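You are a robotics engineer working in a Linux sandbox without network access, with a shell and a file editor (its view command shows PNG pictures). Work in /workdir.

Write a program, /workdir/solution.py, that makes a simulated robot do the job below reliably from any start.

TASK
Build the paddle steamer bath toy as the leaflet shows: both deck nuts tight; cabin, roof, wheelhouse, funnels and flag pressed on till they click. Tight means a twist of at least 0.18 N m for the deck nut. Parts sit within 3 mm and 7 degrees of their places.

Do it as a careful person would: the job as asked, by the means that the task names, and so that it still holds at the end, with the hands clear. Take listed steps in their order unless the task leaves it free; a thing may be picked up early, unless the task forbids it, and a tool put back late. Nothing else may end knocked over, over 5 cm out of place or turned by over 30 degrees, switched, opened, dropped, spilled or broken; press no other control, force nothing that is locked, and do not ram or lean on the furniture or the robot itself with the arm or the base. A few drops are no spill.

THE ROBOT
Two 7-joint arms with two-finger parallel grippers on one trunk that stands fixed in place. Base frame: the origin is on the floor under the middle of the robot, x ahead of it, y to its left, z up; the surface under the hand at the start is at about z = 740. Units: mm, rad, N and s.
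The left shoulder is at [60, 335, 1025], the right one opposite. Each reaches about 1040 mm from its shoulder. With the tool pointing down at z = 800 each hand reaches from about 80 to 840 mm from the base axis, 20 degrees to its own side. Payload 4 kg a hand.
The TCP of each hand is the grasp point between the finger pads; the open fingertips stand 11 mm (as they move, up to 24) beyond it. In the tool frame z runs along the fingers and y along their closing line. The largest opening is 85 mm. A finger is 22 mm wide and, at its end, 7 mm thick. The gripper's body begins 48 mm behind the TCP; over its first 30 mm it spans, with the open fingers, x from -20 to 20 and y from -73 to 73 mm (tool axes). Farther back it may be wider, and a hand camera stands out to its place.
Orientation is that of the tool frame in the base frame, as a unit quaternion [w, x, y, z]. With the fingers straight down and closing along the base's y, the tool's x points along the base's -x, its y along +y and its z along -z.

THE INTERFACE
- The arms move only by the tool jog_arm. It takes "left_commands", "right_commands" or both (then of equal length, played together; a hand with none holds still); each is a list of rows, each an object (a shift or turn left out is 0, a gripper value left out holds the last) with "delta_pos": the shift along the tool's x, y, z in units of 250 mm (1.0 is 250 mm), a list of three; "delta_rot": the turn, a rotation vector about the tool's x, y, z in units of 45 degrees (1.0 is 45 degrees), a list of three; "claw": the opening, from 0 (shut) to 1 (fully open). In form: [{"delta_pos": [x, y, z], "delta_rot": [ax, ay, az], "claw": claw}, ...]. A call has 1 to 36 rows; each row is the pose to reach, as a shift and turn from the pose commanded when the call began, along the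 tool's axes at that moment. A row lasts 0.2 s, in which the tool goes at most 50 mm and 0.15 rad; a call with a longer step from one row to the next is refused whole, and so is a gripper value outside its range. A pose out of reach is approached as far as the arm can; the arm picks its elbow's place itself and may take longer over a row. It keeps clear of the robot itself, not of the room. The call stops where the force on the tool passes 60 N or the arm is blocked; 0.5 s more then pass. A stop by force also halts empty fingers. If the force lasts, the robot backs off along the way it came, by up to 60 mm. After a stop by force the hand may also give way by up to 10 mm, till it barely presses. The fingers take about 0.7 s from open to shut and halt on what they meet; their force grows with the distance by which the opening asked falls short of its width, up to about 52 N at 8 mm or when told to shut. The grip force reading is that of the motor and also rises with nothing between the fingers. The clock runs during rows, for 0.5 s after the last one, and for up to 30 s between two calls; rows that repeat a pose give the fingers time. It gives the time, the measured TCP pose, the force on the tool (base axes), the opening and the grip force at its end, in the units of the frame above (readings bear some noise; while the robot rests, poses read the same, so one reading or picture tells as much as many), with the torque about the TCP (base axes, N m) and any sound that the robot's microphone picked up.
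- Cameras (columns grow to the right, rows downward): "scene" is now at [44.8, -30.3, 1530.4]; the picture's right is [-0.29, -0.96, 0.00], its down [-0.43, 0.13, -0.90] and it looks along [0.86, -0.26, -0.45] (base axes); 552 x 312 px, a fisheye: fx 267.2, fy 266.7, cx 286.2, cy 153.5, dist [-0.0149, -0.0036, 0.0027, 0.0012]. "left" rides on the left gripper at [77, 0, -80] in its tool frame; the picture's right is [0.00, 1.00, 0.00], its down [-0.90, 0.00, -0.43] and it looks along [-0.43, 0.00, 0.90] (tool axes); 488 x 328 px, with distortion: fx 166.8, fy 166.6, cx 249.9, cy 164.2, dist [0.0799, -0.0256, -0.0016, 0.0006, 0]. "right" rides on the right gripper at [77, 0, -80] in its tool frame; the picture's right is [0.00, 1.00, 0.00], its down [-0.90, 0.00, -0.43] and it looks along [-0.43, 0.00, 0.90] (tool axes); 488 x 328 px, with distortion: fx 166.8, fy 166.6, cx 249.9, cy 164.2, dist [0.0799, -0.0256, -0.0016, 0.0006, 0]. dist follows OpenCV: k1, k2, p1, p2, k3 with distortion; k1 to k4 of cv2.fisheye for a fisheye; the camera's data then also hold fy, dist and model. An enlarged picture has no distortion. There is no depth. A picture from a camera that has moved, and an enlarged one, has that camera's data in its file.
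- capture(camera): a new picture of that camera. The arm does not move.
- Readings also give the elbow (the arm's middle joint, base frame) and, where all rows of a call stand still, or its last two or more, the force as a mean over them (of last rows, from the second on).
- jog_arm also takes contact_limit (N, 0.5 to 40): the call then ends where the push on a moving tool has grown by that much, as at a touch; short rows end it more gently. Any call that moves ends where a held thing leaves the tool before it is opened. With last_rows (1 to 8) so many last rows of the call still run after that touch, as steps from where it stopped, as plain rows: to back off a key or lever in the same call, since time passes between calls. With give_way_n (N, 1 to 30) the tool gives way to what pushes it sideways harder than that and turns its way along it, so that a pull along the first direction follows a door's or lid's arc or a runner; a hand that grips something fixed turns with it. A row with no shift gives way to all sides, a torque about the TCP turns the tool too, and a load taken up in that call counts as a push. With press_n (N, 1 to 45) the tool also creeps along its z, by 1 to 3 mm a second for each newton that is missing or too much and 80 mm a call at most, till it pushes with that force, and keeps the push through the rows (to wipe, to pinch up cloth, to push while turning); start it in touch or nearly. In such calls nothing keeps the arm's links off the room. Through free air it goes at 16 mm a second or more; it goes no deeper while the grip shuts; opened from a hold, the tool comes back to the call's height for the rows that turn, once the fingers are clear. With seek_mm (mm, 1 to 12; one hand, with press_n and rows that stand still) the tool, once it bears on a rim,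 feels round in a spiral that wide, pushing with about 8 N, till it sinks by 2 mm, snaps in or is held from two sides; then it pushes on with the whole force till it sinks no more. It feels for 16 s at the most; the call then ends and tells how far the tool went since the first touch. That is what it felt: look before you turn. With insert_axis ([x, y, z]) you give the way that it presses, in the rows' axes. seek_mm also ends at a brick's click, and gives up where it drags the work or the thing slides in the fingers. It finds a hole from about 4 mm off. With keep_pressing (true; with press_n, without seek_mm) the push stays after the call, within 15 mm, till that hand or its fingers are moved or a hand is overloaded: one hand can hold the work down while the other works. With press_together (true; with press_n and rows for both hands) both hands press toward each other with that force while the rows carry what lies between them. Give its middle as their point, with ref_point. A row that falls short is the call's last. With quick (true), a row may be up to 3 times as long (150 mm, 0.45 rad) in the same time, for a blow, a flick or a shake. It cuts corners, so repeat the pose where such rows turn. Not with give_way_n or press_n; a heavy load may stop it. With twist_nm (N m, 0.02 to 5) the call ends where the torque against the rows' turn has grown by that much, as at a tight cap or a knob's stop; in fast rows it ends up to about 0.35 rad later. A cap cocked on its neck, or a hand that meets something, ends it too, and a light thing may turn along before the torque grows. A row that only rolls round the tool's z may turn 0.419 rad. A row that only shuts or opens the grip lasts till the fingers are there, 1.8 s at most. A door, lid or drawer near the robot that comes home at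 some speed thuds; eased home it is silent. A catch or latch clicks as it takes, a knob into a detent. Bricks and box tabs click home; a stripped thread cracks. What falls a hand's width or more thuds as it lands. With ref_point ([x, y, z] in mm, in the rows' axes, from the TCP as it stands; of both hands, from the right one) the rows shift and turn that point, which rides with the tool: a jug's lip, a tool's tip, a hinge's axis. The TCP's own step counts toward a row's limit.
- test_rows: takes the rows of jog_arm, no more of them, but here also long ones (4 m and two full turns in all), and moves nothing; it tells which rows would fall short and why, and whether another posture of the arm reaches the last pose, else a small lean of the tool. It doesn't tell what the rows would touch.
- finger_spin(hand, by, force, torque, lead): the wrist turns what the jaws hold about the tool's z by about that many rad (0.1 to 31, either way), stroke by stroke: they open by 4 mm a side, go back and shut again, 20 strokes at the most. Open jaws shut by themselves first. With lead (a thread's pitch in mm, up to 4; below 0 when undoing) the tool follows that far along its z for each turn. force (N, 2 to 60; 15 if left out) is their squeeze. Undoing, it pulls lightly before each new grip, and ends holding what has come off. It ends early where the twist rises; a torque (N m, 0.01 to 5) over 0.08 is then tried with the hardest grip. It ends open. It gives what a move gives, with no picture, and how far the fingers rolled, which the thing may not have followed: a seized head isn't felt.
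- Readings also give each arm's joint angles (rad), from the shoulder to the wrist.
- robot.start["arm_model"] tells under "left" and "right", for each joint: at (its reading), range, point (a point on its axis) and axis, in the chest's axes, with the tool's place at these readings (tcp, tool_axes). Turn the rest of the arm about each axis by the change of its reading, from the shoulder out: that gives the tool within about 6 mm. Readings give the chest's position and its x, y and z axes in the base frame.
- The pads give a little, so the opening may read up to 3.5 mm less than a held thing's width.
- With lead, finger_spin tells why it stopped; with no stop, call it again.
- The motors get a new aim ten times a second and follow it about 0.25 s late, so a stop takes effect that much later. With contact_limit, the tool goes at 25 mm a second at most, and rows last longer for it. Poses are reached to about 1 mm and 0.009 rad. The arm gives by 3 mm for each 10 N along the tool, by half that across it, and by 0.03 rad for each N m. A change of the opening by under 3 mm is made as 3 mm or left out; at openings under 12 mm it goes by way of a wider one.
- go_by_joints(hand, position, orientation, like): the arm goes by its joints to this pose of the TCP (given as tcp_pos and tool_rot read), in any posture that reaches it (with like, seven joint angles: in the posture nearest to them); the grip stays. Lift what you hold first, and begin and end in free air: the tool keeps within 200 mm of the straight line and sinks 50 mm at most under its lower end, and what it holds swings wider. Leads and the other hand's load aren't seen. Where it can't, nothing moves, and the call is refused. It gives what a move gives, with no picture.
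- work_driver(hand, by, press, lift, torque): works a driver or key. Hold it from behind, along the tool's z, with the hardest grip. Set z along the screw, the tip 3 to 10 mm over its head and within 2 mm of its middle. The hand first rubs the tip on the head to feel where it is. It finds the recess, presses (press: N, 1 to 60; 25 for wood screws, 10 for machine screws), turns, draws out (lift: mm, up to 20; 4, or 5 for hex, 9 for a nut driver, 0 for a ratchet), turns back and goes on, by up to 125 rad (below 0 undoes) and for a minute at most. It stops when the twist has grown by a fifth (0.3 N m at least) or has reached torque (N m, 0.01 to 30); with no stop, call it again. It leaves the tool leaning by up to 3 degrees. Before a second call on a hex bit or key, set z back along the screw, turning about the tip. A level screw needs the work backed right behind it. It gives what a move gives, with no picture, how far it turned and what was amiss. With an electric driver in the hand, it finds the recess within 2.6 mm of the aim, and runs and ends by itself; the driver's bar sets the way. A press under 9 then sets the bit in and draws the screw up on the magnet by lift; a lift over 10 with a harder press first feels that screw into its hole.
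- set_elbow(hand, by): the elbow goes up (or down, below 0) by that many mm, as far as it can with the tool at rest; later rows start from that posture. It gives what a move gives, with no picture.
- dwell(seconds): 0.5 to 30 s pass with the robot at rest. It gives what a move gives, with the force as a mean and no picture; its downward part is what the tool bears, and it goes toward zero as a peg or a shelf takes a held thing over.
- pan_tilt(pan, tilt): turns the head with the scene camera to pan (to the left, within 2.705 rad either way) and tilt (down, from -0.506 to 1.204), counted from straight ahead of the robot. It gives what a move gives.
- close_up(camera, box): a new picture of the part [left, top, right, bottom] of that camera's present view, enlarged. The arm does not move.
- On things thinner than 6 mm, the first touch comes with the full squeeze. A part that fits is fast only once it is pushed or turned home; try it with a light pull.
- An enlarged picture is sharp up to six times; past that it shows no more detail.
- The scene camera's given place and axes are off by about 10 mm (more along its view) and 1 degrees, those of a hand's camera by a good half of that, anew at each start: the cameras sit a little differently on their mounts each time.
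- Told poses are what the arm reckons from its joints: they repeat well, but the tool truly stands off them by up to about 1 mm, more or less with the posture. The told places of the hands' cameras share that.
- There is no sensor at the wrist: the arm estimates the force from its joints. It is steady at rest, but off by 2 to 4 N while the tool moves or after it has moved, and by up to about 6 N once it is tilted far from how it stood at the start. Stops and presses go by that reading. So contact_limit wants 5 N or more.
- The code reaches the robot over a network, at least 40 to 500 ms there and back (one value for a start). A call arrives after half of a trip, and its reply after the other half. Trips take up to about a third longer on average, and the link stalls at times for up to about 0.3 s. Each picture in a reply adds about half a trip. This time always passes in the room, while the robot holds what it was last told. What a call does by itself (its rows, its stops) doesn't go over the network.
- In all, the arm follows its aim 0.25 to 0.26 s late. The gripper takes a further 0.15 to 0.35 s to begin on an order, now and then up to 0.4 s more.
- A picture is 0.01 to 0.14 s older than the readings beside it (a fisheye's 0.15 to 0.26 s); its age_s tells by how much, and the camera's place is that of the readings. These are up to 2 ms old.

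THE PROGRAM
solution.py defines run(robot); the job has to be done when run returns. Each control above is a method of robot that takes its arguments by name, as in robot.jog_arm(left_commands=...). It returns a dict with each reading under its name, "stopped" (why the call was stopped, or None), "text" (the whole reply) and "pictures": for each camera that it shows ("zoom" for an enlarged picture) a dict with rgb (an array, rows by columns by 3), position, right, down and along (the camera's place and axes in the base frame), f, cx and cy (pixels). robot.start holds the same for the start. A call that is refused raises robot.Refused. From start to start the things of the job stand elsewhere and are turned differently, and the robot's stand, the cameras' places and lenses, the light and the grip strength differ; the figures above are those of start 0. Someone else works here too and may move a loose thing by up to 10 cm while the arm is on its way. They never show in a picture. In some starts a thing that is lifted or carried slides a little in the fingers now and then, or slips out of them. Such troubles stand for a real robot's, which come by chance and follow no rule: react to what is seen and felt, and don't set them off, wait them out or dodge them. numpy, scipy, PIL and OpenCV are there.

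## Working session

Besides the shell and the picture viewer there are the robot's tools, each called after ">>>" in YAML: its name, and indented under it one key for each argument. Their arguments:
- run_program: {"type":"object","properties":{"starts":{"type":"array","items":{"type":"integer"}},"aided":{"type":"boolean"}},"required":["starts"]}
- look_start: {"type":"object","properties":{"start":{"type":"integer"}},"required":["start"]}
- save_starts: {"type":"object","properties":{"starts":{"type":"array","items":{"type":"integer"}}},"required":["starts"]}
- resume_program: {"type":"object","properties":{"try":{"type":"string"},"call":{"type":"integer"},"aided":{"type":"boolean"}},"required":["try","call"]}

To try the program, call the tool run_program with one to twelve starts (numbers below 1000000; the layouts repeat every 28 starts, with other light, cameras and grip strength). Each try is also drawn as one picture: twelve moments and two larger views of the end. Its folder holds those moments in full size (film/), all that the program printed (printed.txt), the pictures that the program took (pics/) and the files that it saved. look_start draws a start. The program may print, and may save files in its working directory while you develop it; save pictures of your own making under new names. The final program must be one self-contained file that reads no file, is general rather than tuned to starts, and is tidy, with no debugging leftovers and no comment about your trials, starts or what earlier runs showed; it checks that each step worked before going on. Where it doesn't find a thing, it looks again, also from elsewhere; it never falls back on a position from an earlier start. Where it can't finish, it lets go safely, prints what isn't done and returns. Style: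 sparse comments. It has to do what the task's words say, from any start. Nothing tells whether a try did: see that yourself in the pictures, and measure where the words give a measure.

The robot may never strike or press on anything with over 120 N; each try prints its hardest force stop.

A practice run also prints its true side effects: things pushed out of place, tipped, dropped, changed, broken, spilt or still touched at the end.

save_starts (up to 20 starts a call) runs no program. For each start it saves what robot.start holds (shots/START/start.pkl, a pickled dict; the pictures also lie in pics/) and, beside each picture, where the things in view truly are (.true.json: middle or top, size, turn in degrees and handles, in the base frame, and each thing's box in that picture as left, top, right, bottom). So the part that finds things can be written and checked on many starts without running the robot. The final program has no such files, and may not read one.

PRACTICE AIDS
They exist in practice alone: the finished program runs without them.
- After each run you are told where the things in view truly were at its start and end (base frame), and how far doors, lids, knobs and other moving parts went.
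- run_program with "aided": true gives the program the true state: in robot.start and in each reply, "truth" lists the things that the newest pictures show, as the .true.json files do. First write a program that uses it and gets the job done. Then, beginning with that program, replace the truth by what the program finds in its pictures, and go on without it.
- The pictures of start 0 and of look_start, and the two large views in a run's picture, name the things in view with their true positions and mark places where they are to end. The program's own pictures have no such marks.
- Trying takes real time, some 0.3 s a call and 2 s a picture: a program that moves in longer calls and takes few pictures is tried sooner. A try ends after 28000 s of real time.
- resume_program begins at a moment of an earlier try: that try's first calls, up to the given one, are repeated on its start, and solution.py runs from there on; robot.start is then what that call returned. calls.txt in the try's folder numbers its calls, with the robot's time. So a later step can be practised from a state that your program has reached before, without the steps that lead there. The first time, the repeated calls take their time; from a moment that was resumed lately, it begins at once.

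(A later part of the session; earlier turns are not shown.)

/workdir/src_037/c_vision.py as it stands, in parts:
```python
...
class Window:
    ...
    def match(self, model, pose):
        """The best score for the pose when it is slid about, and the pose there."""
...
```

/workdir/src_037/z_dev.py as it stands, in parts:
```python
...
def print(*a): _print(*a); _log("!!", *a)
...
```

```bash
cd /workdir; python3 st.py 038; sed -n '/CHECKPOINT 0/,$p' runs/038_start378/log.txt | cut -c1-200 | head -70; cat vf.py
```

```text
330 L22 | bloc H#55(0.66 4mm 0d) | axle | deck | nut sc | nut H#177(0.74 3mm 0d) sc | cabi stage [right arm stopped in row 7 (right hand): held thing left too] | cabi stage H#231(0.42 6mm 0d) pr *32 | roof H#292(0.88 4mm 0d) pr *45 | whee stage H#328(0.92 4mm 1d) * | funn *20 | funn H#406(0.71 2mm 0d) pr *20 | mast | bask H#467(0.92 2mm 0d) S21.4 | flag stage ri pr *20 | rudd stage ri T [The steamer is built.]
366 L2 ..| cabi stage pr *45 | roof H#259(0.93 4mm 0d) pr *32 | whee S1.38 pr *32 | funn pr *32 | funn S2.35 pr *20 | mast | bask | flag ri pr *20 | rudd ri [The steamer is built.]
372 L8 ..| cabi stage H#194(0.78 2mm 3d) pr *20 | roof H#246(0.87 3mm 0d) pr *45 | whee *20 | funn pr *32 | funn pr *32 | mast | bask | flag ri pr * | rudd stage H#465(0.70 0mm 4d) H#468(0.73 0mm 4d) ri [The steamer is built.]
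374 L10 ..| cabi stage pr *32 | roof pr *45 | whee pr *32 | funn H#347(0.85 2mm 0d) *20 | funn pr *20 | mast | bask | flag *20 | rudd ri [The steamer is built.]
377 L13 ..| cabi stage H#208(0.41 4mm 0d) pr *32 | roof H#254(0.76 4mm 0d) pr *45 | whee *20 | funn *20 | funn pr *32 | mast | bask | flag H#456(0.63 0mm 4d) H#462(0.60 0mm 4d) ri pr *20 | rudd [fingers met something above rudder] | rudd [fingers met something above rudder] | rudd stage H#512(0.94 2mm 0d) ri [The steamer is built.]
378 L14 | bloc ri [there is no clear way to ballast block] ri [there is no clear way to ballast block] ri [there is no clear way to ballast block] ri [Stopped: there is no clear way to ballast block. Not done: b]
380 L16 ..| cabi stage pr *45 | roof H#263(0.83 3mm 0d) pr *32 | whee *20 | funn pr *32 | funn pr *32 | mast | bask [fingers met something above lookout basket] | bask | flag H#447(0.59 1mm 5d) ri pr *20 | rudd stage H#483(0.95 1mm 4d) ri [The steamer is built.]
382 L18 H#48(0.88 3mm 0d) ..| cabi pr *45 | roof H#239(0.94 4mm 1d) pr *32 | whee H#267(0.86 2mm 0d) pr *32 | funn pr *20 | funn pr *20 | mast H#356(0.32 1mm 0d) H#359(0.30 0mm 0d) H#362(0.31 0mm 0d) | bask | flag H#394(0.76 1mm 3d) ri pr *20 | rudd [The steamer is built.]
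CHECKPOINT 0 call 51 t 127.5
#50 ACTION bring ballast block 127.5
#50 plan ballast block left True 1.28 36 50 41.0 [577.0 167.0 777.6 -0.01 0.01 0.00 -111.3] [628.0 61.9 778.6 -0.00 0.00 0.00 -120.1]
  c53 jog l 577.3 166.6 827.1 F -0 -2 -1 o 85.3 0 
#54 spot ballast block 0.68 1.00 <579.0 168.0 754.0 h 69.2 2.8 -4.4>
#56 refine ballast block 0.70 <579.8 168.5 752.3 h 69.2 0.1 47.3> 0.75 <580.1 168.4 751.5 h 69.2 2.0 113.2>
#56 plan ballast block left True 0.85 36 50 41.0 [579.8 168.5 773.1 -0.00 0.00 0.00 -110.8] [628.0 61.9 778.6 -0.00 0.00 0.00 -120.1]
  c55 jog l 577.4 166.5 827.3 F -0 -2 -1 o 50.4 0 
  c56 jog l 579.9 167.9 807.9 F -1 1 1 o 50.4 0 
  c57 jog l contact=7 580.5 167.8 772.8 F -0 -1 2 o 50.4 0 
#58 refine ballast block 0.68 <580.0 168.8 751.8 h 69.1 0.0 -43.7> 0.72 <580.1 168.8 751.4 h 69.1 0.8 99.8>
  c59 jog l 580.4 167.6 772.8 F -0 0 1 o 35.9 58 
#58 off <-0.7 -0.3 0.5 r -0.3 0.0 -0.1>
  c60 jog l 580.3 167.9 822.4 F -1 -1 -1 o 35.9 58 
  c62 jog l 627.3 60.7 818.8 F -0 0 -1 o 35.9 57 
#59 sight 0.89 0.43 [-0.31 0.20 0.08 -0.04 0.02 0.02 0.08] <616.1 42.2 740.1 h -120.1 0.0 64.2>
  c64 jog l 627.4 60.7 819.0 F 0 0 -1 o 35.9 57 
#60 hold 0.62 0.79 <-0.3 -0.0 -0.0 r -0.0 0.6 0.2>
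#61 boat 0.89 0.30 [0.00 0.23 0.15 -0.01 -0.01 0.04 0.15]
#62 host 0.89 0.30 [0.01 0.00 0.03 0.01 -0.01 0.00 0.12]
#62 error [0.75 0.01 -28.0] 0.78
  c67 jog l 627.9 61.1 790.6 F -1 0 0 o 35.9 58 
#63 hold 0.57 0.79 <-0.1 -0.1 -0.0 r 0.1 0.1 0.2>
#64 boat 0.90 0.31 [0.06 -0.06 0.20 0.00 -0.01 -0.05 0.11]
#65 host 0.90 0.31 [0.01 -0.00 0.03 0.00 0.00 -0.00 0.08]
#65 error [-0.26 -0.66 0.38] 0.71
  c70 jog l 627.7 60.1 791.5 F -0 0 -0 o 35.9 58 
#66 hold 0.58 0.79 <-0.1 -0.1 0.1 r 0.0 -0.1 0.0>
#67 boat 0.90 0.31 [-0.11 -0.03 -0.11 -0.01 0.01 0.00 -0.05]
#68 host 0.90 0.31 [0.00 -0.00 -0.02 -0.00 -0.01 -0.00 -0.04]
#68 error [-0.11 0.31 -0.28] 0.33
  c73 jog l 628.1 59.9 790.8 F -0 1 0 o 35.9 58 
#69 hold 0.58 0.79 <-0.1 0.0 0.1 r 0.0 -0.0 -0.0>
#70 boat 0.90 0.32 [-0.03 0.17 0.07 0.00 0.01 -0.01 -0.00]
#71 host 0.90 0.32 [0.00 -0.00 0.01 -0.01 -0.00 0.00 -0.02]
#71 error [-0.30 0.21 0.41] 0.37
  c76 jog l 627.4 61.0 791.1 F -0 -1 -0 o 35.9 58 
#72 hold 0.59 0.79 <0.0 0.0 -0.0 r 0.1 0.0 0.1>
#73 boat 0.89 0.31 [0.01 -0.06 -0.12 -0.00 0.01 0.01 -0.02]
#74 host 0.89 0.31 [-0.00 0.00 -0.02 -0.00 -0.00 0.00 0.00]
#74 error [0.24 -0.54 0.02] 0.59
  c79 jog l 627.2 60.2 791.3 F 0 -1 -1 o 35.9 58 
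#75 hold 0.59 0.79 <0.1 0.0 -0.1 r 0.0 0.1 0.0>
#76 boat 0.89 0.31 [0.15 -0.31 0.02 -0.01 0.00 0.01 -0.04]
#77 host 0.89 0.31 [0.01 0.00 0.01 0.00 -0.00 0.00 -0.04]
#77 error [0.40 0.25 -0.13] 0.48
  c82 jog l contact=8 627.9 59.7 777.8 F -1 -1 2 o 35.9 58 
#77 LEFT ballast block -1.37
  c83 jog l 627.7 60.1 777.4 F 0 -1 -0 o 40.7 0 
  c84 jog l 627.8 60.0 827.4 F 0 -0 -0 o 40.7 0 
  c85 jog l 627.7 60.1 827.2 F 0 -0 -0 o 85.3 0 
#78 sight 0.84 0.63 [-0.81 -1.65 0.12 -0.03 0.05 0.12 0.09] <615.4 40.5 740.1 h -119.9 0.1 30.3>
#79 boat 0.89 0.48 [-0.01 0.25 0.24 -0.00 0.00 0.01 0.15]
#80 host 0.89 0.48 [0.02 -0.00 0.06 -0.00 -0.01 0.00 0.10]
#82 RESULT ballast block 0.72 0.80 <2.5 -0.8 -3.8 r -1.6 -0.5 -0.8>
#82 ACTION right ballast block 167.5
!! Trying again: there is no clear way to the ballast block
#82 ACTION right ballast block 167.5
!! Trying again: there is no clear way to the ballast block
#82 ACTION right ballast block 167.5
!! Trying again: there is no clear way to the ballast block
#82 ACTION right ballast block 167.5
Traceback (most recent call last):
  File "solution.py", line 1948, in run
    builder.persist(jobs[0][1])
    ~~~~~~~~~~~~~~~^^^^^^^^^^^^
  File "solution.py", line 1679, in persist
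    return action()
  File "solution.py", line 1923, in install
    self.gauge(action(part, step), part, step)
from lib import *
r=Run(sys.argv[1]); ims=[]
if len(sys.argv)==2: print(' '.join(f"{i}:{f['by'][:5]}@{f['call']}={f['score']:.2f}" for i,f in enumerate(r.fits) if f['by'] not in('search','<listcomp>')))
for a in sys.argv[2:]:
    if '_' in a: r=Run(a); continue
    f=r.fit(int(a.split(':')[0]))
    for k,v in enumerate(f['views']):
        if ':' in a and str(k) not in a.split(':')[1]: continue
        im=overlay(v,[(f['model'],f['pose'])],float(os.environ.get('S',1.25)),f['others']); cv2.putText(im,f"{a} {f['by']} {f['score']:.2f}",(4,16),0,.5,(255,255,0),1); ims.append(im)
if ims: mosaic(ims,int(os.environ.get('C',3)))
```

```bash
cd /workdir && cat src/c_vision.py
```

```text
# ---------------------------------------------------------------- measuring in pictures

def colour_map(rgb, name):
    """How well each pixel (0 to 1) suits a paint."""
    r, g, b = np.moveaxis(rgb, -1, 0)
    top = np.maximum(np.maximum(r, g), b)
    scale = top + 20
    spread = (top - np.minimum(np.minimum(r, g), b)) / scale
    if name == "red":
        return ramp((r - np.maximum(g, b)) / scale, 0.10, 0.26) * ramp((g - b) / (np.abs(r - b) + 1), 0.45, 0.3)
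    if name == "blue":
        return ramp((b - r) / scale, 0.12, 0.3) * ramp((b - g) / scale, 0.0, 0.08)
    if name == "yellow":
        return ramp((np.minimum(r, g) - b) / scale, 0.2, 0.34) * ramp((r - g) / scale, -0.05, 0.0)
    if name == "green":
        lead = g - np.maximum(r, b)
        return ramp(lead / np.sqrt(scale), 2.9, 4.0)
    if name == "tray":
        return ramp((g - r) / scale, 0.09, 0.17) * ramp((g - b) / scale, 0.0, 0.06)
    if name == "cream":
        warmth = ramp((r - b) / scale, 0.035, 0.075) * ramp((r - g) / scale, -0.015, 0.008) * ramp((r - g) / scale, 0.22, 0.14)
        return np.maximum(warmth * ramp(top, 70, 120), 0.65 * ramp(np.minimum(r, b), 220, 238))
    if name == "white":
        tinge = (g - (r + b) / 2) / scale
        return (ramp(spread, 0.18, 0.08) * ramp(tinge, 0.045, 0.02) * ramp(top, 80, 140)
                + ramp(spread, 0.24, 0.16) * ramp(tinge, 0.13, 0.08) * ramp(top, 40, 80)) / 2
    if name == "grey":
        return ramp(spread, 0.2, 0.1) * ramp((g - (r + b) / 2) / scale, 0.06, 0.02) * ramp(top, 250, 170)
    return ramp(spread, 0.3, 0.15) * ramp(top, 130, 80)


def balanced(rgb, gains):
    """Applies colour gains. A channel that glare has clipped stays the brightest."""
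    scaled = rgb * np.float32(gains)
    return scaled + ramp(rgb, 246, 253) * (scaled.max(2, keepdims=True) - scaled)


class View:
    """An undistorted picture and the pose of its camera."""

    def __init__(self, picture, mount=np.eye(4), gains=1.0):
        axes = Rotation.from_matrix(np.c_[picture["right"], picture["down"], picture["along"]])
        self.told = twist(np.r_[picture["position"], axes.as_rotvec()])
        self.pose = self.told @ mount
        self.f = picture["f"]
        self.middle = np.array([picture["cx"], picture["cy"]])
        self.rgb = cv2.GaussianBlur(balanced(picture["rgb"].astype(np.float32), gains), (0, 0), 0.7)
        self.lab = cv2.cvtColor(np.minimum(self.rgb / 255, 1), cv2.COLOR_RGB2Lab)
        self.size = np.array(self.rgb.shape[1::-1])
        self.tool, self.reading, self.blockers = None, None, []
        self._maps = {}

    def colour(self, name):
        if name not in self._maps:
            self._maps[name] = np.vstack([colour_map(band, name) for band in np.array_split(self.rgb, 8)], dtype=np.float32)
        return self._maps[name]

    def local(self, points):
        return (points - self.pose[:3, 3]) @ self.pose[:3, :3]

    def project(self, points):
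        p = self.local(points)
        return p[..., :2] / np.maximum(p[..., 2:], 1.0) * self.f + self.middle

    def on_level(self, pixels, z):
        flat = (np.asarray(pixels, float) - self.middle) / self.f
        rays = flat @ self.pose[:3, :2].T + self.pose[:3, 2]
        return self.pose[:3, 3] + rays * (z - self.pose[2, 3]) / np.minimum(rays[..., 2:], -1e-3)

    def edges(self, model, pose, most=1500):
        """A model's edge samples: their indices, whether they are outlines, their points and their normals in the picture."""
        eye = apply(inv(pose), self.pose[:3, 3])
        i, outline = model.edges_seen(eye, most)
        across = np.cross(model.tangents[i], unit(eye - model.points[i]))
        outward = np.where(model.is_mark[i, None], model.n2[i], model.n1[i] + model.n2[i])
        across *= np.sign(np.sum(across * outward, 1, keepdims=True) + 1e-9)
        points = model.cores[i] + model.fillets[i] * unit(np.where(outline[:, None], across, outward))
        normals = unit((across @ pose[:3, :3].T @ self.pose[:3, :3])[:, :2])
        keep = norm(across, axis=1) > 0.3
        return i[keep], outline[keep], points[keep], normals[keep]

    def covered(self, things):
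        mask = np.zeros(self.rgb.shape[:2], np.uint8)
        for model, pose in [*self.blockers, *things]:
            for _, corners in model.solids:
                corners = apply(pose, corners)
                if self.local(corners)[:, 2].min() > 10:
                    cv2.fillConvexPoly(mask, cv2.convexHull(self.project(corners).round().astype(np.int32)), 1)
        return cv2.dilate(mask, np.ones((3, 3)))

    def shows(self, points, others=(), border=4):
        pixels = self.project(points)
        seen = ((pixels > border) & (pixels < self.size - 1 - border)).all(1)
        for model, pose in [*self.blockers, *others]:
            back = inv(pose)
            eye, p = apply(back, self.pose[:3, 3]), apply(back, points)
            near = seen & (norm(np.cross(model.centre - eye, unit(p - eye)), axis=1) < model.radius + 1)
            if near.any():
                seen[near] = ~model.hides(p[near], eye + 30 * unit(p[near] - eye), 0.6)
        return seen


def sample(image, pixels):
    pixels = pixels.astype(np.float32)
    return cv2.remap(image, pixels[..., 0], pixels[..., 1], cv2.INTER_LINEAR, borderMode=cv2.BORDER_REPLICATE)


class Edges:
    """For each model edge that a view should show, the picture's edge within reach (mm) of it."""

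    def __init__(self, view, model, pose, reach, others=()):
        self.view = view
        index, outline, points, normals = view.edges(model, pose)
        seen = view.shows(apply(pose, points), others)
        index, self.outline, self.points, self.normals = index[seen], outline[seen], points[seen], normals[seen]
        self.count, self.share = seen.sum(), seen.sum() / max(len(seen), 1)
        sight = unit(apply(inv(pose), view.pose[:3, 3]) - self.points)
        self.lengths = model.lengths[index] * norm(np.cross(sight, model.tangents[index]), axis=1)
        self.tolerance = 0.35 + 0.6 * model.fillets[index, 0] * ~self.outline
        if self.count:
            self.mm = np.median(view.local(apply(pose, self.points))[:, 2]) / view.f
            self._search(view.project(apply(pose, self.points)), model.colours[index], max(reach / self.mm, 2.0))

    def _search(self, pixels, colours, reach):
        step = max(1.0, reach / 24)
        n = int(np.ceil(reach / step)) + 3
        offsets = np.arange(-n, n + 1) * step
        lines = pixels[:, None] + offsets[None, :, None] * self.normals[:, None]
        along = (self.normals[:, ::-1] * [1, -1])[:, None]
        lab = sum(sample(self.view.lab, lines + k * along) for k in (-1.5, 0, 1.5)) / 3
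        paint = np.zeros(lines.shape[:2], np.float32)
        for name in set(colours):
            paint[colours == name] = sample(self.view.colour(name), lines[colours == name])
        slope = norm(lab[:, 2:] - lab[:, :-2], axis=2)
        before, here, after = slope[:, 1:-3], slope[:, 2:-2], slope[:, 3:-1]
        inside, outside = (paint[:, :-6] + paint[:, 1:-5]) / 2, (paint[:, 5:-1] + paint[:, 6:]) / 2
        suits = np.where(self.outline[:, None], 0.2 + 0.3 * inside + 0.5 * np.maximum(inside - outside, -0.2),
                         0.1 + 0.3 * np.minimum(inside, outside))
        strength = here ** 2 / (here ** 2 + 25) * (0.7 + 0.3 * ramp(here, 5, 40)) * suits * ((here >= before) & (here > after))
        offsets = offsets[3:-3]
        best = (np.arange(len(pixels)), np.argmax(strength * np.exp(-0.7 * (offsets / reach) ** 2), axis=1))
        fine = 0.5 * (after - before)[best] / np.maximum((2 * here - before - after)[best], 1e-6)
        self.pixels = pixels + self.normals * (offsets[best[1]] + step * np.clip(fine, -0.5, 0.5))[:, None]
        self.weights, self.paint, self.contrast = strength[best], inside[best], (inside - outside)[best][self.outline]

    def errors(self, pose, swell):
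        """Misfits in pixels, and how they grow as the points move."""
        p = self.view.local(apply(pose, self.points))
        flat = p[:, :2] / p[:, 2:]
        misfit = np.sum((flat * self.view.f + self.view.middle - self.pixels) * self.normals, 1)
        gradient = np.c_[self.normals, -np.sum(flat * self.normals, 1)] * self.view.f / p[:, 2:]
        return misfit + self.outline * swell, gradient @ self.view.pose[:3, :3].T


class Fit:
    """A pose fitted to views. slack: how far (mm, degrees) it may leave the guess, along and about the axes of pivot."""

    def __init__(self, model, guess, views, slack, reach=6.0, others=(), pivot=None):
        pivot = shift(*apply(guess, model.centre)) if pivot is None else pivot
        self.task = model, views, slack, reach, others, pivot
        start = inv(pivot) @ guess
        # The seventh unknown is how far glare has swollen the outline.
        slack = np.r_[slack[:3], np.radians(slack[3:]), 0.4]
        change = np.zeros(7)
        self.pose, self.score, self.share, self.evidence, self.contrast = guess, 0.0, 0.0, 0.0, 0.0
        self.change = change  # DEV
        for span in np.r_[reach, np.geomspace(reach, 0.8, 2 + int(np.log2(reach)))]:
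            found = [e for e in (Edges(v, model, self.pose, span, others) for v in views) if e.count]
            if not found:
                return
            for soft in (0.5, 0.3, 0.2, 0.15):
                normal, pull = np.diag(slack ** -2.0), change * slack ** -2.0
                for edges in found:
                    misfit, gradient = edges.errors(self.pose, change[6])
                    gradient = gradient @ pivot[:3, :3]
                    arms = apply(twist(change) @ start, edges.points) - change[:3]
                    jacobian = np.c_[gradient, np.cross(arms, gradient), edges.outline]
                    scale = max(soft * span / edges.mm, 0.6)
                    weights = edges.weights / (1 + (misfit / scale / 1.5) ** 2) ** 2 / scale ** 2 * min(1, 100 / edges.count)
                    normal += jacobian.T @ (jacobian * weights[:, None])
                    pull += jacobian.T @ (misfit * weights)
                change = change - np.linalg.solve(normal, pull)
                self.pose = pivot @ twist(change) @ start
        agree = np.concatenate([(np.abs(e.errors(self.pose, change[6])[0]) < np.maximum(1.0, e.tolerance / e.mm))
                                * ramp(e.weights, 0.02, 0.12) for e in found])
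        lengths, paint = np.concatenate([e.lengths for e in found]), np.concatenate([e.paint for e in found])
        self.share = max(e.share for e in found)
        self.score = max(np.average(agree * (0.3 + 0.7 * paint), weights=lengths), np.average(agree, weights=lengths) - 0.35)
        self.evidence = (self.score - 0.35) * lengths.sum()
        self.contrast = np.concatenate([[0]] + [e.contrast for e in found]).mean()
        self.change = change * [1, 1, 1, 57.3, 57.3, 57.3, 1]  # DEV

    def improved(self, nudges, enough=0.8):
        """Starts afresh from nudged poses (in the pivot's axes) for as long as that fits clearly better."""
        model, views, slack, reach, others, pivot = self.task
        if self.score >= enough:
            return self
        best = max((Fit(model, pivot @ nudge @ inv(pivot) @ self.pose, views, slack, reach, others, pivot) for nudge in nudges),
                   key=lambda fit: fit.merit)
        return best.improved(nudges, enough) if best.merit > self.merit + 0.03 else self

    @property
    def merit(self):
        return self.score * (0.6 + 0.4 * self.share) * ramp(self.share, 0, 0.15)


def stitch(pictures, f):
    """One picture from enlarged ones that a camera took without moving."""
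    low = np.min([[-p["cx"] / p["f"], -p["cy"] / p["f"]] for p in pictures], 0)
    high = np.max([(np.array(p["rgb"].shape[1::-1]) - [p["cx"], p["cy"]]) / p["f"] for p in pictures], 0)
    size = tuple(((high - low) * f).astype(int))
    total = np.zeros((*size[::-1], 4), np.float32)
    for p in pictures:
        k = f / p["f"]
        rows, columns = (np.minimum(np.arange(n), np.arange(n)[::-1]) for n in p["rgb"].shape[:2])
        warp = np.c_[k * np.eye(2), -low * f - k * np.array([p["cx"], p["cy"]])]
        rgb = cv2.warpAffine(p["rgb"], warp, size, flags=cv2.INTER_CUBIC).astype(np.float32)
        weight = cv2.warpAffine(np.minimum.outer(rows, columns).astype(np.float32), warp, size)[..., None]
        both = (weight[..., 0] > 2) & (total[..., 3] > 2)
        if both.any():
            rgb *= np.median(total[both, :3] / total[both, 3:] / (rgb[both] + 0.5), 0)
        total += np.dstack([rgb * weight, weight])
    return dict(pictures[0], rgb=total[..., :3] / (total[..., 3:] + 1e-6), f=f, cx=-low[0] * f, cy=-low[1] * f)


class Window:
    """A shrunk patch of a view, in which a model's edges are slid about to find where they match."""

    def __init__(self, view, hidden, pixel, shrink, slide, radius):
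        self.view, self.pixel, self.shrink, self.slide = view, pixel, shrink, int(slide / shrink) + 1
        self.half = self.slide + int(1.5 * radius / shrink) + 3
        lab = self._cut(view.lab)
        self.slopes = [cv2.Sobel(lab, -1, 1, 0) / 4, cv2.Sobel(lab, -1, 0, 1) / 4]
        self.open = self._cut((hidden == 0).astype(np.float32))
        self.paints, self.responses = {}, {}

    def _cut(self, image):
        side = 2 * self.half + 1
        whole = int(round(side * self.shrink))
        patch = cv2.warpAffine(image, np.c_[np.eye(2), (whole - 1) / 2 - self.pixel], (whole, whole))
        return cv2.resize(patch, (side, side), interpolation=cv2.INTER_AREA)

    def response(self, colour, outline, sector):
        if colour not in self.paints:
            self.paints[colour] = self._cut(self.view.colour(colour))
        if (colour, outline, sector) not in self.responses:
            self.responses[colour, outline, sector] = self._response(self.paints[colour], outline, sector)
        return self.responses[colour, outline, sector]

    def _response(self, paint, outline, sector):
        c, s = np.cos(sector * np.pi / 8), np.sin(sector * np.pi / 8)
        across = np.sum((c * self.slopes[0] + s * self.slopes[1]) ** 2, 2)
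        total = np.sum(self.slopes[0] ** 2 + self.slopes[1] ** 2, 2)
        inside, outside = (np.roll(paint, (round(k * s), round(k * c)), (0, 1)) for k in (1.9, -1.9))
        suits = 0.1 + 0.4 * inside + 0.5 * np.maximum(inside - outside, -0.2) if outline else 0.4 * np.minimum(inside, outside)
        response = (across ** 2 / (total + 25) / (total + 0.1) * suits).astype(np.float32)
        response = 0.8 * cv2.dilate(response, np.ones((3, 3))) + 0.2 * response
        return np.dstack([response * self.open, (1 if outline else 0.4) * self.open])

    def match(self, model, pose):
        """The best score for the pose when it is slid about, and the pose there."""
        i, outline, points, normals = self.view.edges(model, pose, 120)
        pixels = self.view.project(apply(pose, points))
        side = 2 * self.slide + 1
        corners = np.clip(((pixels - self.pixel) / self.shrink).round().astype(int) + self.half - self.slide,
                          0, 2 * (self.half - self.slide))
        sectors = np.round(np.arctan2(normals[:, 1], normals[:, 0]) * 8 / np.pi).astype(int) % 16
        sums = sum(self.response(colour, edge, sector)[v:v + side, u:u + side]
                   for colour, edge, sector, (u, v) in zip(model.colours[i], outline, sectors, corners))
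        most = np.sum(np.where(outline, 1, 0.4))
        _, score, _, place = cv2.minMaxLoc(sums[..., 0] / np.maximum(0.7 * sums[..., 1] + 0.3 * most, 0.7 * most))
        centre = apply(pose, model.centre)
        moved = self.view.on_level(self.view.project(centre) + (np.array(place) - self.slide) * self.shrink, centre[2])
        return score, shift(*moved - centre) @ pose


def search(view, kind, region, floor, others=(), hints=()):
    """The best fit for a thing that rests with its middle in region (x0, x1, y0, y1), or None."""
    model = kind.model
    grain = np.clip(model.radius / 22, 0.9, 4.0)
    poses = kind.resting_poses(np.clip(np.degrees(3 * grain / model.radius), 4, 10))
    hidden = view.covered(others)
    height = floor(np.zeros(3)) + min(rest[2] @ np.r_[model.centre, 1] for rest in poses)
    raster = np.indices(view.size, np.int16).T
    painted = cv2.morphologyEx(((view.colour(kind.paint) > 0.7) & (hidden == 0)).astype(np.uint8), cv2.MORPH_OPEN, np.ones((2, 2)))
    painted[painted > 0] = within(view.on_level(raster[painted > 0], height), region, model.radius)
    count, labels = cv2.connectedComponents(cv2.morphologyEx(painted, cv2.MORPH_CLOSE, np.ones((5, 5))))
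    sizes = np.sort(np.ptp(model.solids[0][1], axis=0))
    matches = []
    for label in 1 + np.argsort(-np.bincount(labels.ravel())[1:])[:8]:
        pixels = raster[labels == label]
        mm = view.local(view.on_level(pixels.mean(0), height))[2] / view.f
        if len(pixels) * mm ** 2 < 0.15 * sizes[1] * sizes[2]:
            continue
        radius = model.radius / mm
        slide = np.minimum(np.abs(np.ptp(pixels, axis=0) / 2 - 0.6 * radius) + 0.6 * radius, 400)
        steps = np.ceil(slide / max(0.1 * view.f, 0.9 * radius)).astype(int)
        for cell in np.ndindex(*steps):
            pixel = (pixels.min(0) + pixels.max(0)) / 2 + slide * ((2 * np.array(cell) + 1) / steps - 1)
            window = Window(view, hidden, pixel, grain / mm, np.max(slide / steps), radius)
            for rest in poses:
                x, y, _ = view.on_level(pixel, floor(np.zeros(3)) + rest[2] @ np.r_[model.centre, 1])
                matches.append(window.match(model, shift(x, y, floor(np.array([x, y, 0]))) @ rest))
    chosen = {True: [], False: []}
    for score, pose in sorted((m for m in matches if m[0] > 0.2), key=lambda m: -m[0]):
        centre, rivals = apply(pose, model.centre), chosen[bool(kind.rests_as_usual(pose))]
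        if len(rivals) == 7 or not within(centre, region):
            continue
        new = all(norm(centre - apply(p, model.centre)) > 0.4 * model.radius or turn_between(kind.nearest(pose, p), p) > 25 for p in rivals)
        if new and all(other.clearance(at, apply(pose, model.cloud), 0) > -9 for other, at in others):
            rivals.append(pose)
    fits = [Fit(model, pose, [view], (10, 10, 1, 2, 2, 10), 2.5 * grain, others) for pose in [*hints, *chosen[True], *chosen[False]]]

    def belief(fit):
        pixels = view.project(apply(fit.pose, view.edges(model, fit.pose, 200)[2]))
        return fit.merit ** 2 * (1.5 - sample(hidden.astype(np.float32), pixels[None]).mean()) * (0.6 + fit.contrast)

    def sight(fit):
        return view.on_level(view.project(apply(fit.pose, model.centre)), height)

    def detail(fit):
        return fit.evidence * (1.25 if kind.rests_as_usual(fit.pose) else 1)

    if not fits:
        return None
    # Belief tells where the thing is. The pose there that explains most edges tells how it rests.
    nudges = [shift(*offset) for offset in ring(3 * grain, 0, sides=6)]
    fits += [fit.improved(nudges) for fit in sorted(fits, key=belief)[-3:]]
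    place = sight(max(fits, key=belief))
    return max((fit for fit in fits if norm(sight(fit) - place) < 0.6 * model.radius), key=detail)


def square(middle, half):
    return np.repeat(middle[:2], 2) + [-half, half] * 2


def within(points, region, margin=0.0):
    x, y = points[..., 0], points[..., 1]
    return (x > region[0] - margin) & (x < region[1] + margin) & (y > region[2] - margin) & (y < region[3] + margin)
```

```bash
cd /workdir && S=1.5 C=2 python3 vf.py 038_start378 75 78 81 82; grep -h "RESULT ballast" runs/0{28,29,32,37,38}_start*/log.txt | cut -d' ' -f5- | tr '\n' ';'
```

```text
0.78 0.85 <0.8 0.1 -1.9 r 0.0 1.2 0.0>;0.74 0.80 <0.5 -0.0 -1.7 r -0.1 1.0 0.0>;0.73 0.81 <0.6 -0.2 -1.3 r 0.0 0.8 -0.0>;0.80 0.79 <1.1 0.2 -2.2 r 0.2 0.7 0.2>;0.79 0.80 <0.8 -0.2 -1.6 r 0.0 0.8 0.0>;0.71 0.79 <0.9 -0.1 -1.4 r -0.3 1.2 -0.0>;0.67 0.81 <0.6 0.3 -1.6 r -0.1 0.9 0.0>;0.73 0.81 <0.5 0.4 -1.6 r 0.0 0.9 0.2>;0.71 0.85 <-0.7 0.2 -1.2 r 0.0 -0.5 0.1>;0.79 0.81 <0.9 -0.2 -1.7 r 0.5 1.3 0.3>;0.74 0.80 <0.8 0.1 -1.6 r -0.1 0.6 0.0>;0.72 0.81 <0.6 0.3 -1.6 r 0.0 1.6 0.2>;0.73 0.82 <0.9 -0.4 -2.3 r 0.1 0.3 0.0>;0.74 0.79 <-0.9 -0.1 -2.2 r -0.1 -1.1 0.1>;0.62 0.81 <0.6 -0.2 -1.5 r 0.1 1.6 0.0>;0.72 0.80 <0.8 0.1 -1.8 r -0.1 1.1 0.0>;0.71 0.79 <0.8 0.1 -2.0 r 0.2 1.0 0.2>;0.78 0.80 <0.7 0.0 -1.9 r -0.3 0.8 -0.2>;0.76 0.81 <0.9 0.0 -2.3 r -0.1 0.9 0.1>;0.72 0.82 <0.5 0.4 -1.9 r -0.0 -0.8 0.1>;0.73 0.86 <0.5 0.3 -1.9 r -0.1 1.0 -0.0>;0.80 0.80 <0.7 -0.2 -1.8 r -0.1 1.2 0.1>;0.73 0.81 <2.0 0.4 -2.2 r -0.1 0.5 0.0>;0.83 0.80 <-0.7 0.1 -1.7 r -0.2 -1.3 0.2>;0.82 0.80 <-0.8 0.1 -1.8 r -0.0 -0.5 -0.1>;0.70 0.82 <0.5 -0.2 -1.6 r 0.2 -0.3 0.1>;0.70 0.81 <0.8 -0.4 -1.8 r -0.1 1.4 0.1>;0.72 0.81 <0.7 0.2 -1.3 r -0.2 1.0 -0.7>;0.69 0.79 <1.1 -0.6 -1.9 r -0.8 0.9 -0.9>;0.70 0.80 <0.7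 0.2 -1.6 r 0.0 1.2 0.0>;0.80 0.81 <-0.6 -0.4 -1.6 r -0.2 -1.1 0.2>;0.76 0.82 <0.1 0.1 -1.5 r -0.0 -0.2 -0.1>;0.76 0.82 <2.0 -0.8 -3.7 r -1.8 -0.2 -1.2>;0.71 0.84 <1.0 0.4 -2.6 r -0.1 0.8 -0.0>;0.73 0.81 <0.7 0.2 -1.6 r -0.1 0.8 -0.0>;0.72 0.81 <0.6 0.2 -1.5 r -0.2 0.7 -0.2>;0.77 0.81 <-1.3 0.2 -2.2 r -0.2 -1.2 0.1>;0.72 0.80 <2.5 -0.8 -3.8 r -1.6 -0.5 -0.8>;0.59 0.82 <0.8 -0.3 -1.7 r 0.0 1.1 -0.1>;0.69 0.81 <0.4 -0.0 -0.7 r 0.1 -0.6 -0.6>;
```

View /workdir/pics/m.png

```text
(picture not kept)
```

```bash
cd /workdir && sed -n '/ACTION bring rudder/,$p' runs/038_start377/log.txt | cut -c1-190 | head -48; echo; grep -n "met something" -B12 -A14 runs/038_start380/log.txt | cut -c1-190
```

```text
#489 ACTION bring rudder 1632.5
#489 plan rudder right False 11.55 50 64 64 [611.7 -504.2 765.1 -0.00 -0.00 -0.00 -14.60] [702.1 -410.0 765.0 0.00 0.00 0.00 -34.6]
  c763 jog l 290.4 589.8 959.9 F -0 -0 2 o 84.8 0 
  c765 jog r 611.3 -503.9 815.4 F 0 0 -2 o 85.2 0 
#491 spot rudder 0.98 1.00 <619.6 -504.7 751.3 h -15.7 88.8 -105.4>
#493 refine rudder 0.97 <619.9 -504.7 752.0 h -15.7 90.0 -105.7> 0.97 <619.5 -504.6 751.1 h -15.7 89.3 -105.5>
#493 plan rudder right False 11.65 34 43.0 48 [635.8 -495.8 768.0 0.00 0.00 0.00 -105.7] [705.7 -407.7 767.2 -0.00 0.00 0.00 -124.6]
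  c768 jog r 635.7 -495.7 818.0 F -2 1 -2 o 85.2 0 
#495 spot rudder 0.93 1.00 <619.9 -504.5 751.7 h -15.8 89.4 -105.8>
#497 refine rudder 0.92 <619.9 -504.5 751.8 h -15.8 90.0 -105.8> 0.93 <619.9 -504.6 751.9 h -15.8 89.3 -105.7>
#497 plan rudder right False 11.65 34 43.0 48 [635.8 -495.6 767.8 -0.00 -0.00 -0.00 -105.8] [705.7 -407.7 767.2 -0.00 0.00 0.00 -124.6]
  c770 jog r 635.7 -495.7 818.1 F -2 1 -2 o 43.2 0 
  c771 jog r 635.4 -496.0 802.3 F 1 1 -3 o 43.2 0 
  c772 jog r contact=7 635.8 -495.9 802.2 F 0 0 -0 o 43.2 0 TOUCH
!! Trying again: the fingers met something above the rudder
  c773 jog r 635.7 -495.9 802.2 F 1 -1 -2 o 49.2 0 
  c774 jog r 635.1 -496.6 852.4 F 1 0 -2 o 49.2 0 
  c775 jog r 635.1 -496.6 852.2 F 1 0 -2 o 85.2 0 
#497 ACTION bring rudder 1665.3
#497 plan rudder right False 11.83 50 64 64 [633.0 -499.0 770.8 -0.00 -0.00 -0.00 -15.82] [702.0 -380.0 770.2 0.00 0.00 0.00 10.41]
  c777 jog r 633.2 -498.8 821.0 F 2 -1 -3 o 85.2 0 
#499 spot rudder 0.90 0.99 <619.0 -504.6 750.8 h -15.7 88.8 -105.4>
#501 refine rudder 0.86 <619.1 -504.5 750.9 h -16.0 90.0 -106.0> 0.94 <618.6 -504.4 750.0 h -15.6 88.6 -105.3>
#501 plan rudder right False 12.33 34 43.0 48 [635.0 -495.7 767.2 0.00 0.00 0.00 74.0] [705.7 -407.7 767.6 0.00 -0.00 0.00 55.4]
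  c780 jog r 635.2 -495.3 816.5 F 2 1 -1 o 85.2 0 
#503 spot rudder 0.90 1.00 <620.1 -504.6 751.8 h -15.9 89.5 -105.8>
#505 refine rudder 0.93 <620.1 -504.6 751.9 h -15.8 89.9 -105.8> 0.90 <620.1 -504.5 752.0 h -15.9 89.6 -105.8>
#505 plan rudder right False 12.33 34 43.0 48 [636.0 -495.7 768.2 -0.00 0.00 0.00 74.2] [705.7 -407.7 767.6 0.00 -0.00 0.00 55.4]
  c782 jog r 635.2 -495.3 816.7 F 2 1 -1 o 42.8 0 
  c783 jog r 635.1 -496.8 802.6 F 2 2 -2 o 42.8 0 
  c784 jog r contact=7 635.5 -496.7 802.1 F -1 1 -1 o 42.8 1 TOUCH
!! Trying again: the fingers met something above the rudder
  c785 jog r 635.5 -496.7 802.1 F -0 1 -2 o 48.8 0 
  c786 jog r 635.6 -496.1 851.8 F 1 -1 -2 o 48.8 0 
  c787 jog r 635.6 -496.2 851.9 F 1 -1 -2 o 85.2 0 
#505 ACTION bring rudder 1690.2
#505 plan rudder right False 12.20 35 49 49 [639.5 -488.8 767.8 -0.00 -0.00 -0.00 64.2] [711.2 -372.2 767.2 0.00 -0.00 0.00 45.4]
  c789 jog r 639.0 -489.0 817.4 F -0 0 -2 o 85.2 0 
#507 spot rudder 0.89 1.00 <620.2 -504.7 751.7 h -15.8 89.7 -105.7>
#509 refine rudder 0.92 <620.2 -504.7 751.7 h -15.7 90.0 -105.7> 0.88 <620.3 -504.7 751.7 h -15.8 89.7 -105.7>
#509 plan rudder right False 11.86 35 49 49 [639.6 -488.9 767.6 -0.00 -0.00 -0.00 64.3] [711.2 -372.2 767.1 0.00 -0.00 0.00 45.4]
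  c791 jog r 639.0 -489.0 817.4 F -0 0 -2 o 49.2 0 
  c792 jog r 638.7 -489.0 802.8 F 2 1 -2 o 49.2 0 
  c793 jog r contact=7 639.4 -489.3 765.1 F -0 1 1 o 49.2 0 TOUCH
#511 refine rudder 0.92 <620.3 -504.3 752.5 h -15.7 90.1 -105.7> 0.91 <620.4 -504.2 752.6 h -15.6 90.2 -105.6>
  c795 jog r 639.5 -489.4 767.5 F -0 1 4 o 34.8 50 
#511 off <0.4 -0.0 -2.8 r -0.2 0.2 0.0>
  c796 jog r 639.0 -489.5 815.3 F 3 -1 -2 o 34.8 50 

843-  c662 jog r 289.2 -589.2 960.9 F -0 2 1 o 84.8 0 
844-  c664 jog l 567.9 -167.8 820.8 F -3 -1 1 o 85.3 0 
845-#395 spot lookout basket 1.00 1.00 <567.7 -175.8 739.7 r 0.4 3.7 -5.7>
846-#397 refine lookout basket 1.00 <568.6 -175.9 739.8 r 0.0 0.0 -5.6> 1.00 <567.5 -175.5 739.7 r 1.5 4.9 -5.6>
847-#397 plan lookout basket left True 1.37 24 38 38 [568.6 -175.9 766.0 0.00 0.00 0.00 -80.6] [642.9 156.8 874.6 0.00 0.00 0.00 88.3]
848-  c667 jog l 569.0 -175.4 816.1 F -2 -1 0 o 85.3 0 
849-#400 spot lookout basket 0.96 0.90 <568.1 -175.1 739.0 r 0.0 0.3 -7.5>
850-#402 refine lookout basket 0.95 <568.2 -175.2 739.2 r -0.0 0.0 -8.1> 0.96 <568.2 -174.8 738.6 r 0.4 -0.1 -9.8>
851-#402 plan lookout basket left True 1.37 24 38 38 [568.2 -175.2 765.4 -0.00 0.00 0.00 -83.1] [642.9 156.8 874.6 0.00 0.00 0.00 88.3]
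852-  c669 jog l 568.8 -175.8 815.9 F -1 -1 1 o 38.0 0 
853-  c670 jog l 567.2 -175.4 799.9 F -2 -1 2 o 38.0 0 
854-  c671 jog l contact=7 567.3 -175.1 773.6 F -2 0 4 o 38.5 0 TOUCH
855:!! Trying again: the fingers met something above the lookout basket
856-  c672 jog l 567.4 -176.1 773.6 F -1 -1 2 o 43.9 0 
857-  c673 jog l 566.7 -175.5 823.6 F 0 -0 1 o 43.9 0 
858-  c674 jog l 566.6 -175.7 823.9 F -1 -1 1 o 85.3 0 
859-#402 ACTION bring lookout basket 1418.6
860-#402 plan lookout basket left True 0.77 24 38 38 [568.2 -175.2 765.4 -0.00 0.00 0.00 96.9] [642.9 156.8 874.6 0.00 0.00 0.00 88.3]
861-  c676 jog l 568.8 -175.3 814.7 F -2 -3 2 o 85.3 0 
862-  c677 jog l 568.7 -175.3 814.6 F -2 -3 2 o 85.3 0 
863-#404 spot lookout basket 0.97 1.00 <568.7 -177.1 739.2 r -1.4 -0.4 -2.0>
864-#406 refine lookout basket 0.96 <568.6 -176.7 739.6 r -0.1 -0.0 -2.0> 0.97 <568.7 -177.3 739.0 r -1.7 -0.4 -2.3>
865-#406 plan lookout basket right True 2.66 24 38 38 [566.3 -166.5 768.0 -0.51 -0.12 -0.00 -77.0] [637.4 148.0 876.8 0.45 -0.28 0.00 58.2]
866-  c680 jog l 289.4 589.7 960.1 F -0 -3 2 o 85.3 0 
867-  c682 jog r 566.1 -166.6 819.2 F -0 0 1 o 84.8 0 
868-#409 spot lookout basket 0.98 0.94 <568.1 -175.7 740.0 r 0.9 -0.1 -2.2>
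869-#411 refine lookout basket 0.97 <568.1 -175.9 740.1 r 0.0 0.0 -2.4> 0.98 <568.5 -175.3 740.0 r 2.9 -2.0 -2.2>
```

```bash
cd /workdir && python3 - <<'EOF'
import glob,re,collections
import numpy as np
R=collections.defaultdict(list)
for f in sorted(glob.glob('runs/0[23]*_start*/log.txt')):
    if f[5:8] not in ('028','029','032','037','038'): continue
    last=None
    for l in open(f):
        m=re.match(r'#\d+ RESULT (.*) ([\d.]+) ([\d.]+) <(\S+) (\S+) (\S+) (\w) (\S+) (\S+) (\S+)>',l)
        if m: last=m
        if l.startswith('CHECKPOINT') and last:
            R[last[1]].append([float(last[i]) for i in (2,3,4,5,6,8,9,10)]); last=None
for k,v in R.items():
    v=np.array(v); lat=np.hypot(v[:,2],v[:,3]); tilt=np.hypot(v[:,5],v[:,6])
    print('%-18s n%3d score min %.2f p10 %.2f | lat med %.1f max %.1f | z %.1f..%.1f med %.1f| tilt max %.1f | yaw max %.1f'%(k,len(v),v[:,0].min(),np.percentile(v[:,0],10),np.median(lat),lat.max(),v[:,4].min(),v[:,4].max(),np.median(v[:,4]),tilt.max(),abs(v[:,7]).max()))
EOF
```

```text
ballast block      n 39 score min 0.59 p10 0.69 | lat med 0.7 max 2.2 | z -3.7..-0.7 med -1.7| tilt max 1.8 | yaw max 1.2
paddle wheel axle  n 39 score min 0.68 p10 0.72 | lat med 0.5 max 0.8 | z -0.7..1.1 med 0.1| tilt max 0.7 | yaw max 0.0
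deck               n 38 score min 0.75 p10 0.77 | lat med 0.6 max 1.2 | z -0.5..1.0 med 0.3| tilt max 0.5 | yaw max 0.3
deck nut           n 75 score min 0.53 p10 0.63 | lat med 0.4 max 1.3 | z 0.2..2.2 med 0.8| tilt max 0.9 | yaw max 0.0
cabin              n 37 score min 0.57 p10 0.65 | lat med 0.3 max 1.0 | z 0.1..2.6 med 0.8| tilt max 1.8 | yaw max 0.3
cabin roof         n 35 score min 0.66 p10 0.72 | lat med 0.4 max 0.8 | z -1.1..0.3 med -0.4| tilt max 0.9 | yaw max 0.2
wheelhouse         n 35 score min 0.56 p10 0.64 | lat med 0.9 max 1.9 | z -0.8..1.3 med 0.1| tilt max 1.9 | yaw max 0.8
funnel             n 70 score min 0.59 p10 0.70 | lat med 0.8 max 1.3 | z 1.0..2.2 med 1.7| tilt max 0.5 | yaw max 0.0
mast               n 35 score min 0.60 p10 0.67 | lat med 0.5 max 1.4 | z -5.4..1.0 med -1.7| tilt max 0.9 | yaw max 0.0
lookout basket     n 35 score min 0.83 p10 0.90 | lat med 0.2 max 0.7 | z -2.0..-0.1 med -0.7| tilt max 1.2 | yaw max 0.0
flag               n 35 score min 0.54 p10 0.59 | lat med 0.3 max 0.9 | z -1.7..1.4 med -0.1| tilt max 2.9 | yaw max 0.9
rudder             n 35 score min 0.83 p10 0.91 | lat med 0.4 max 1.1 | z -2.6..0.4 med -0.9| tilt max 3.9 | yaw max 3.0
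```

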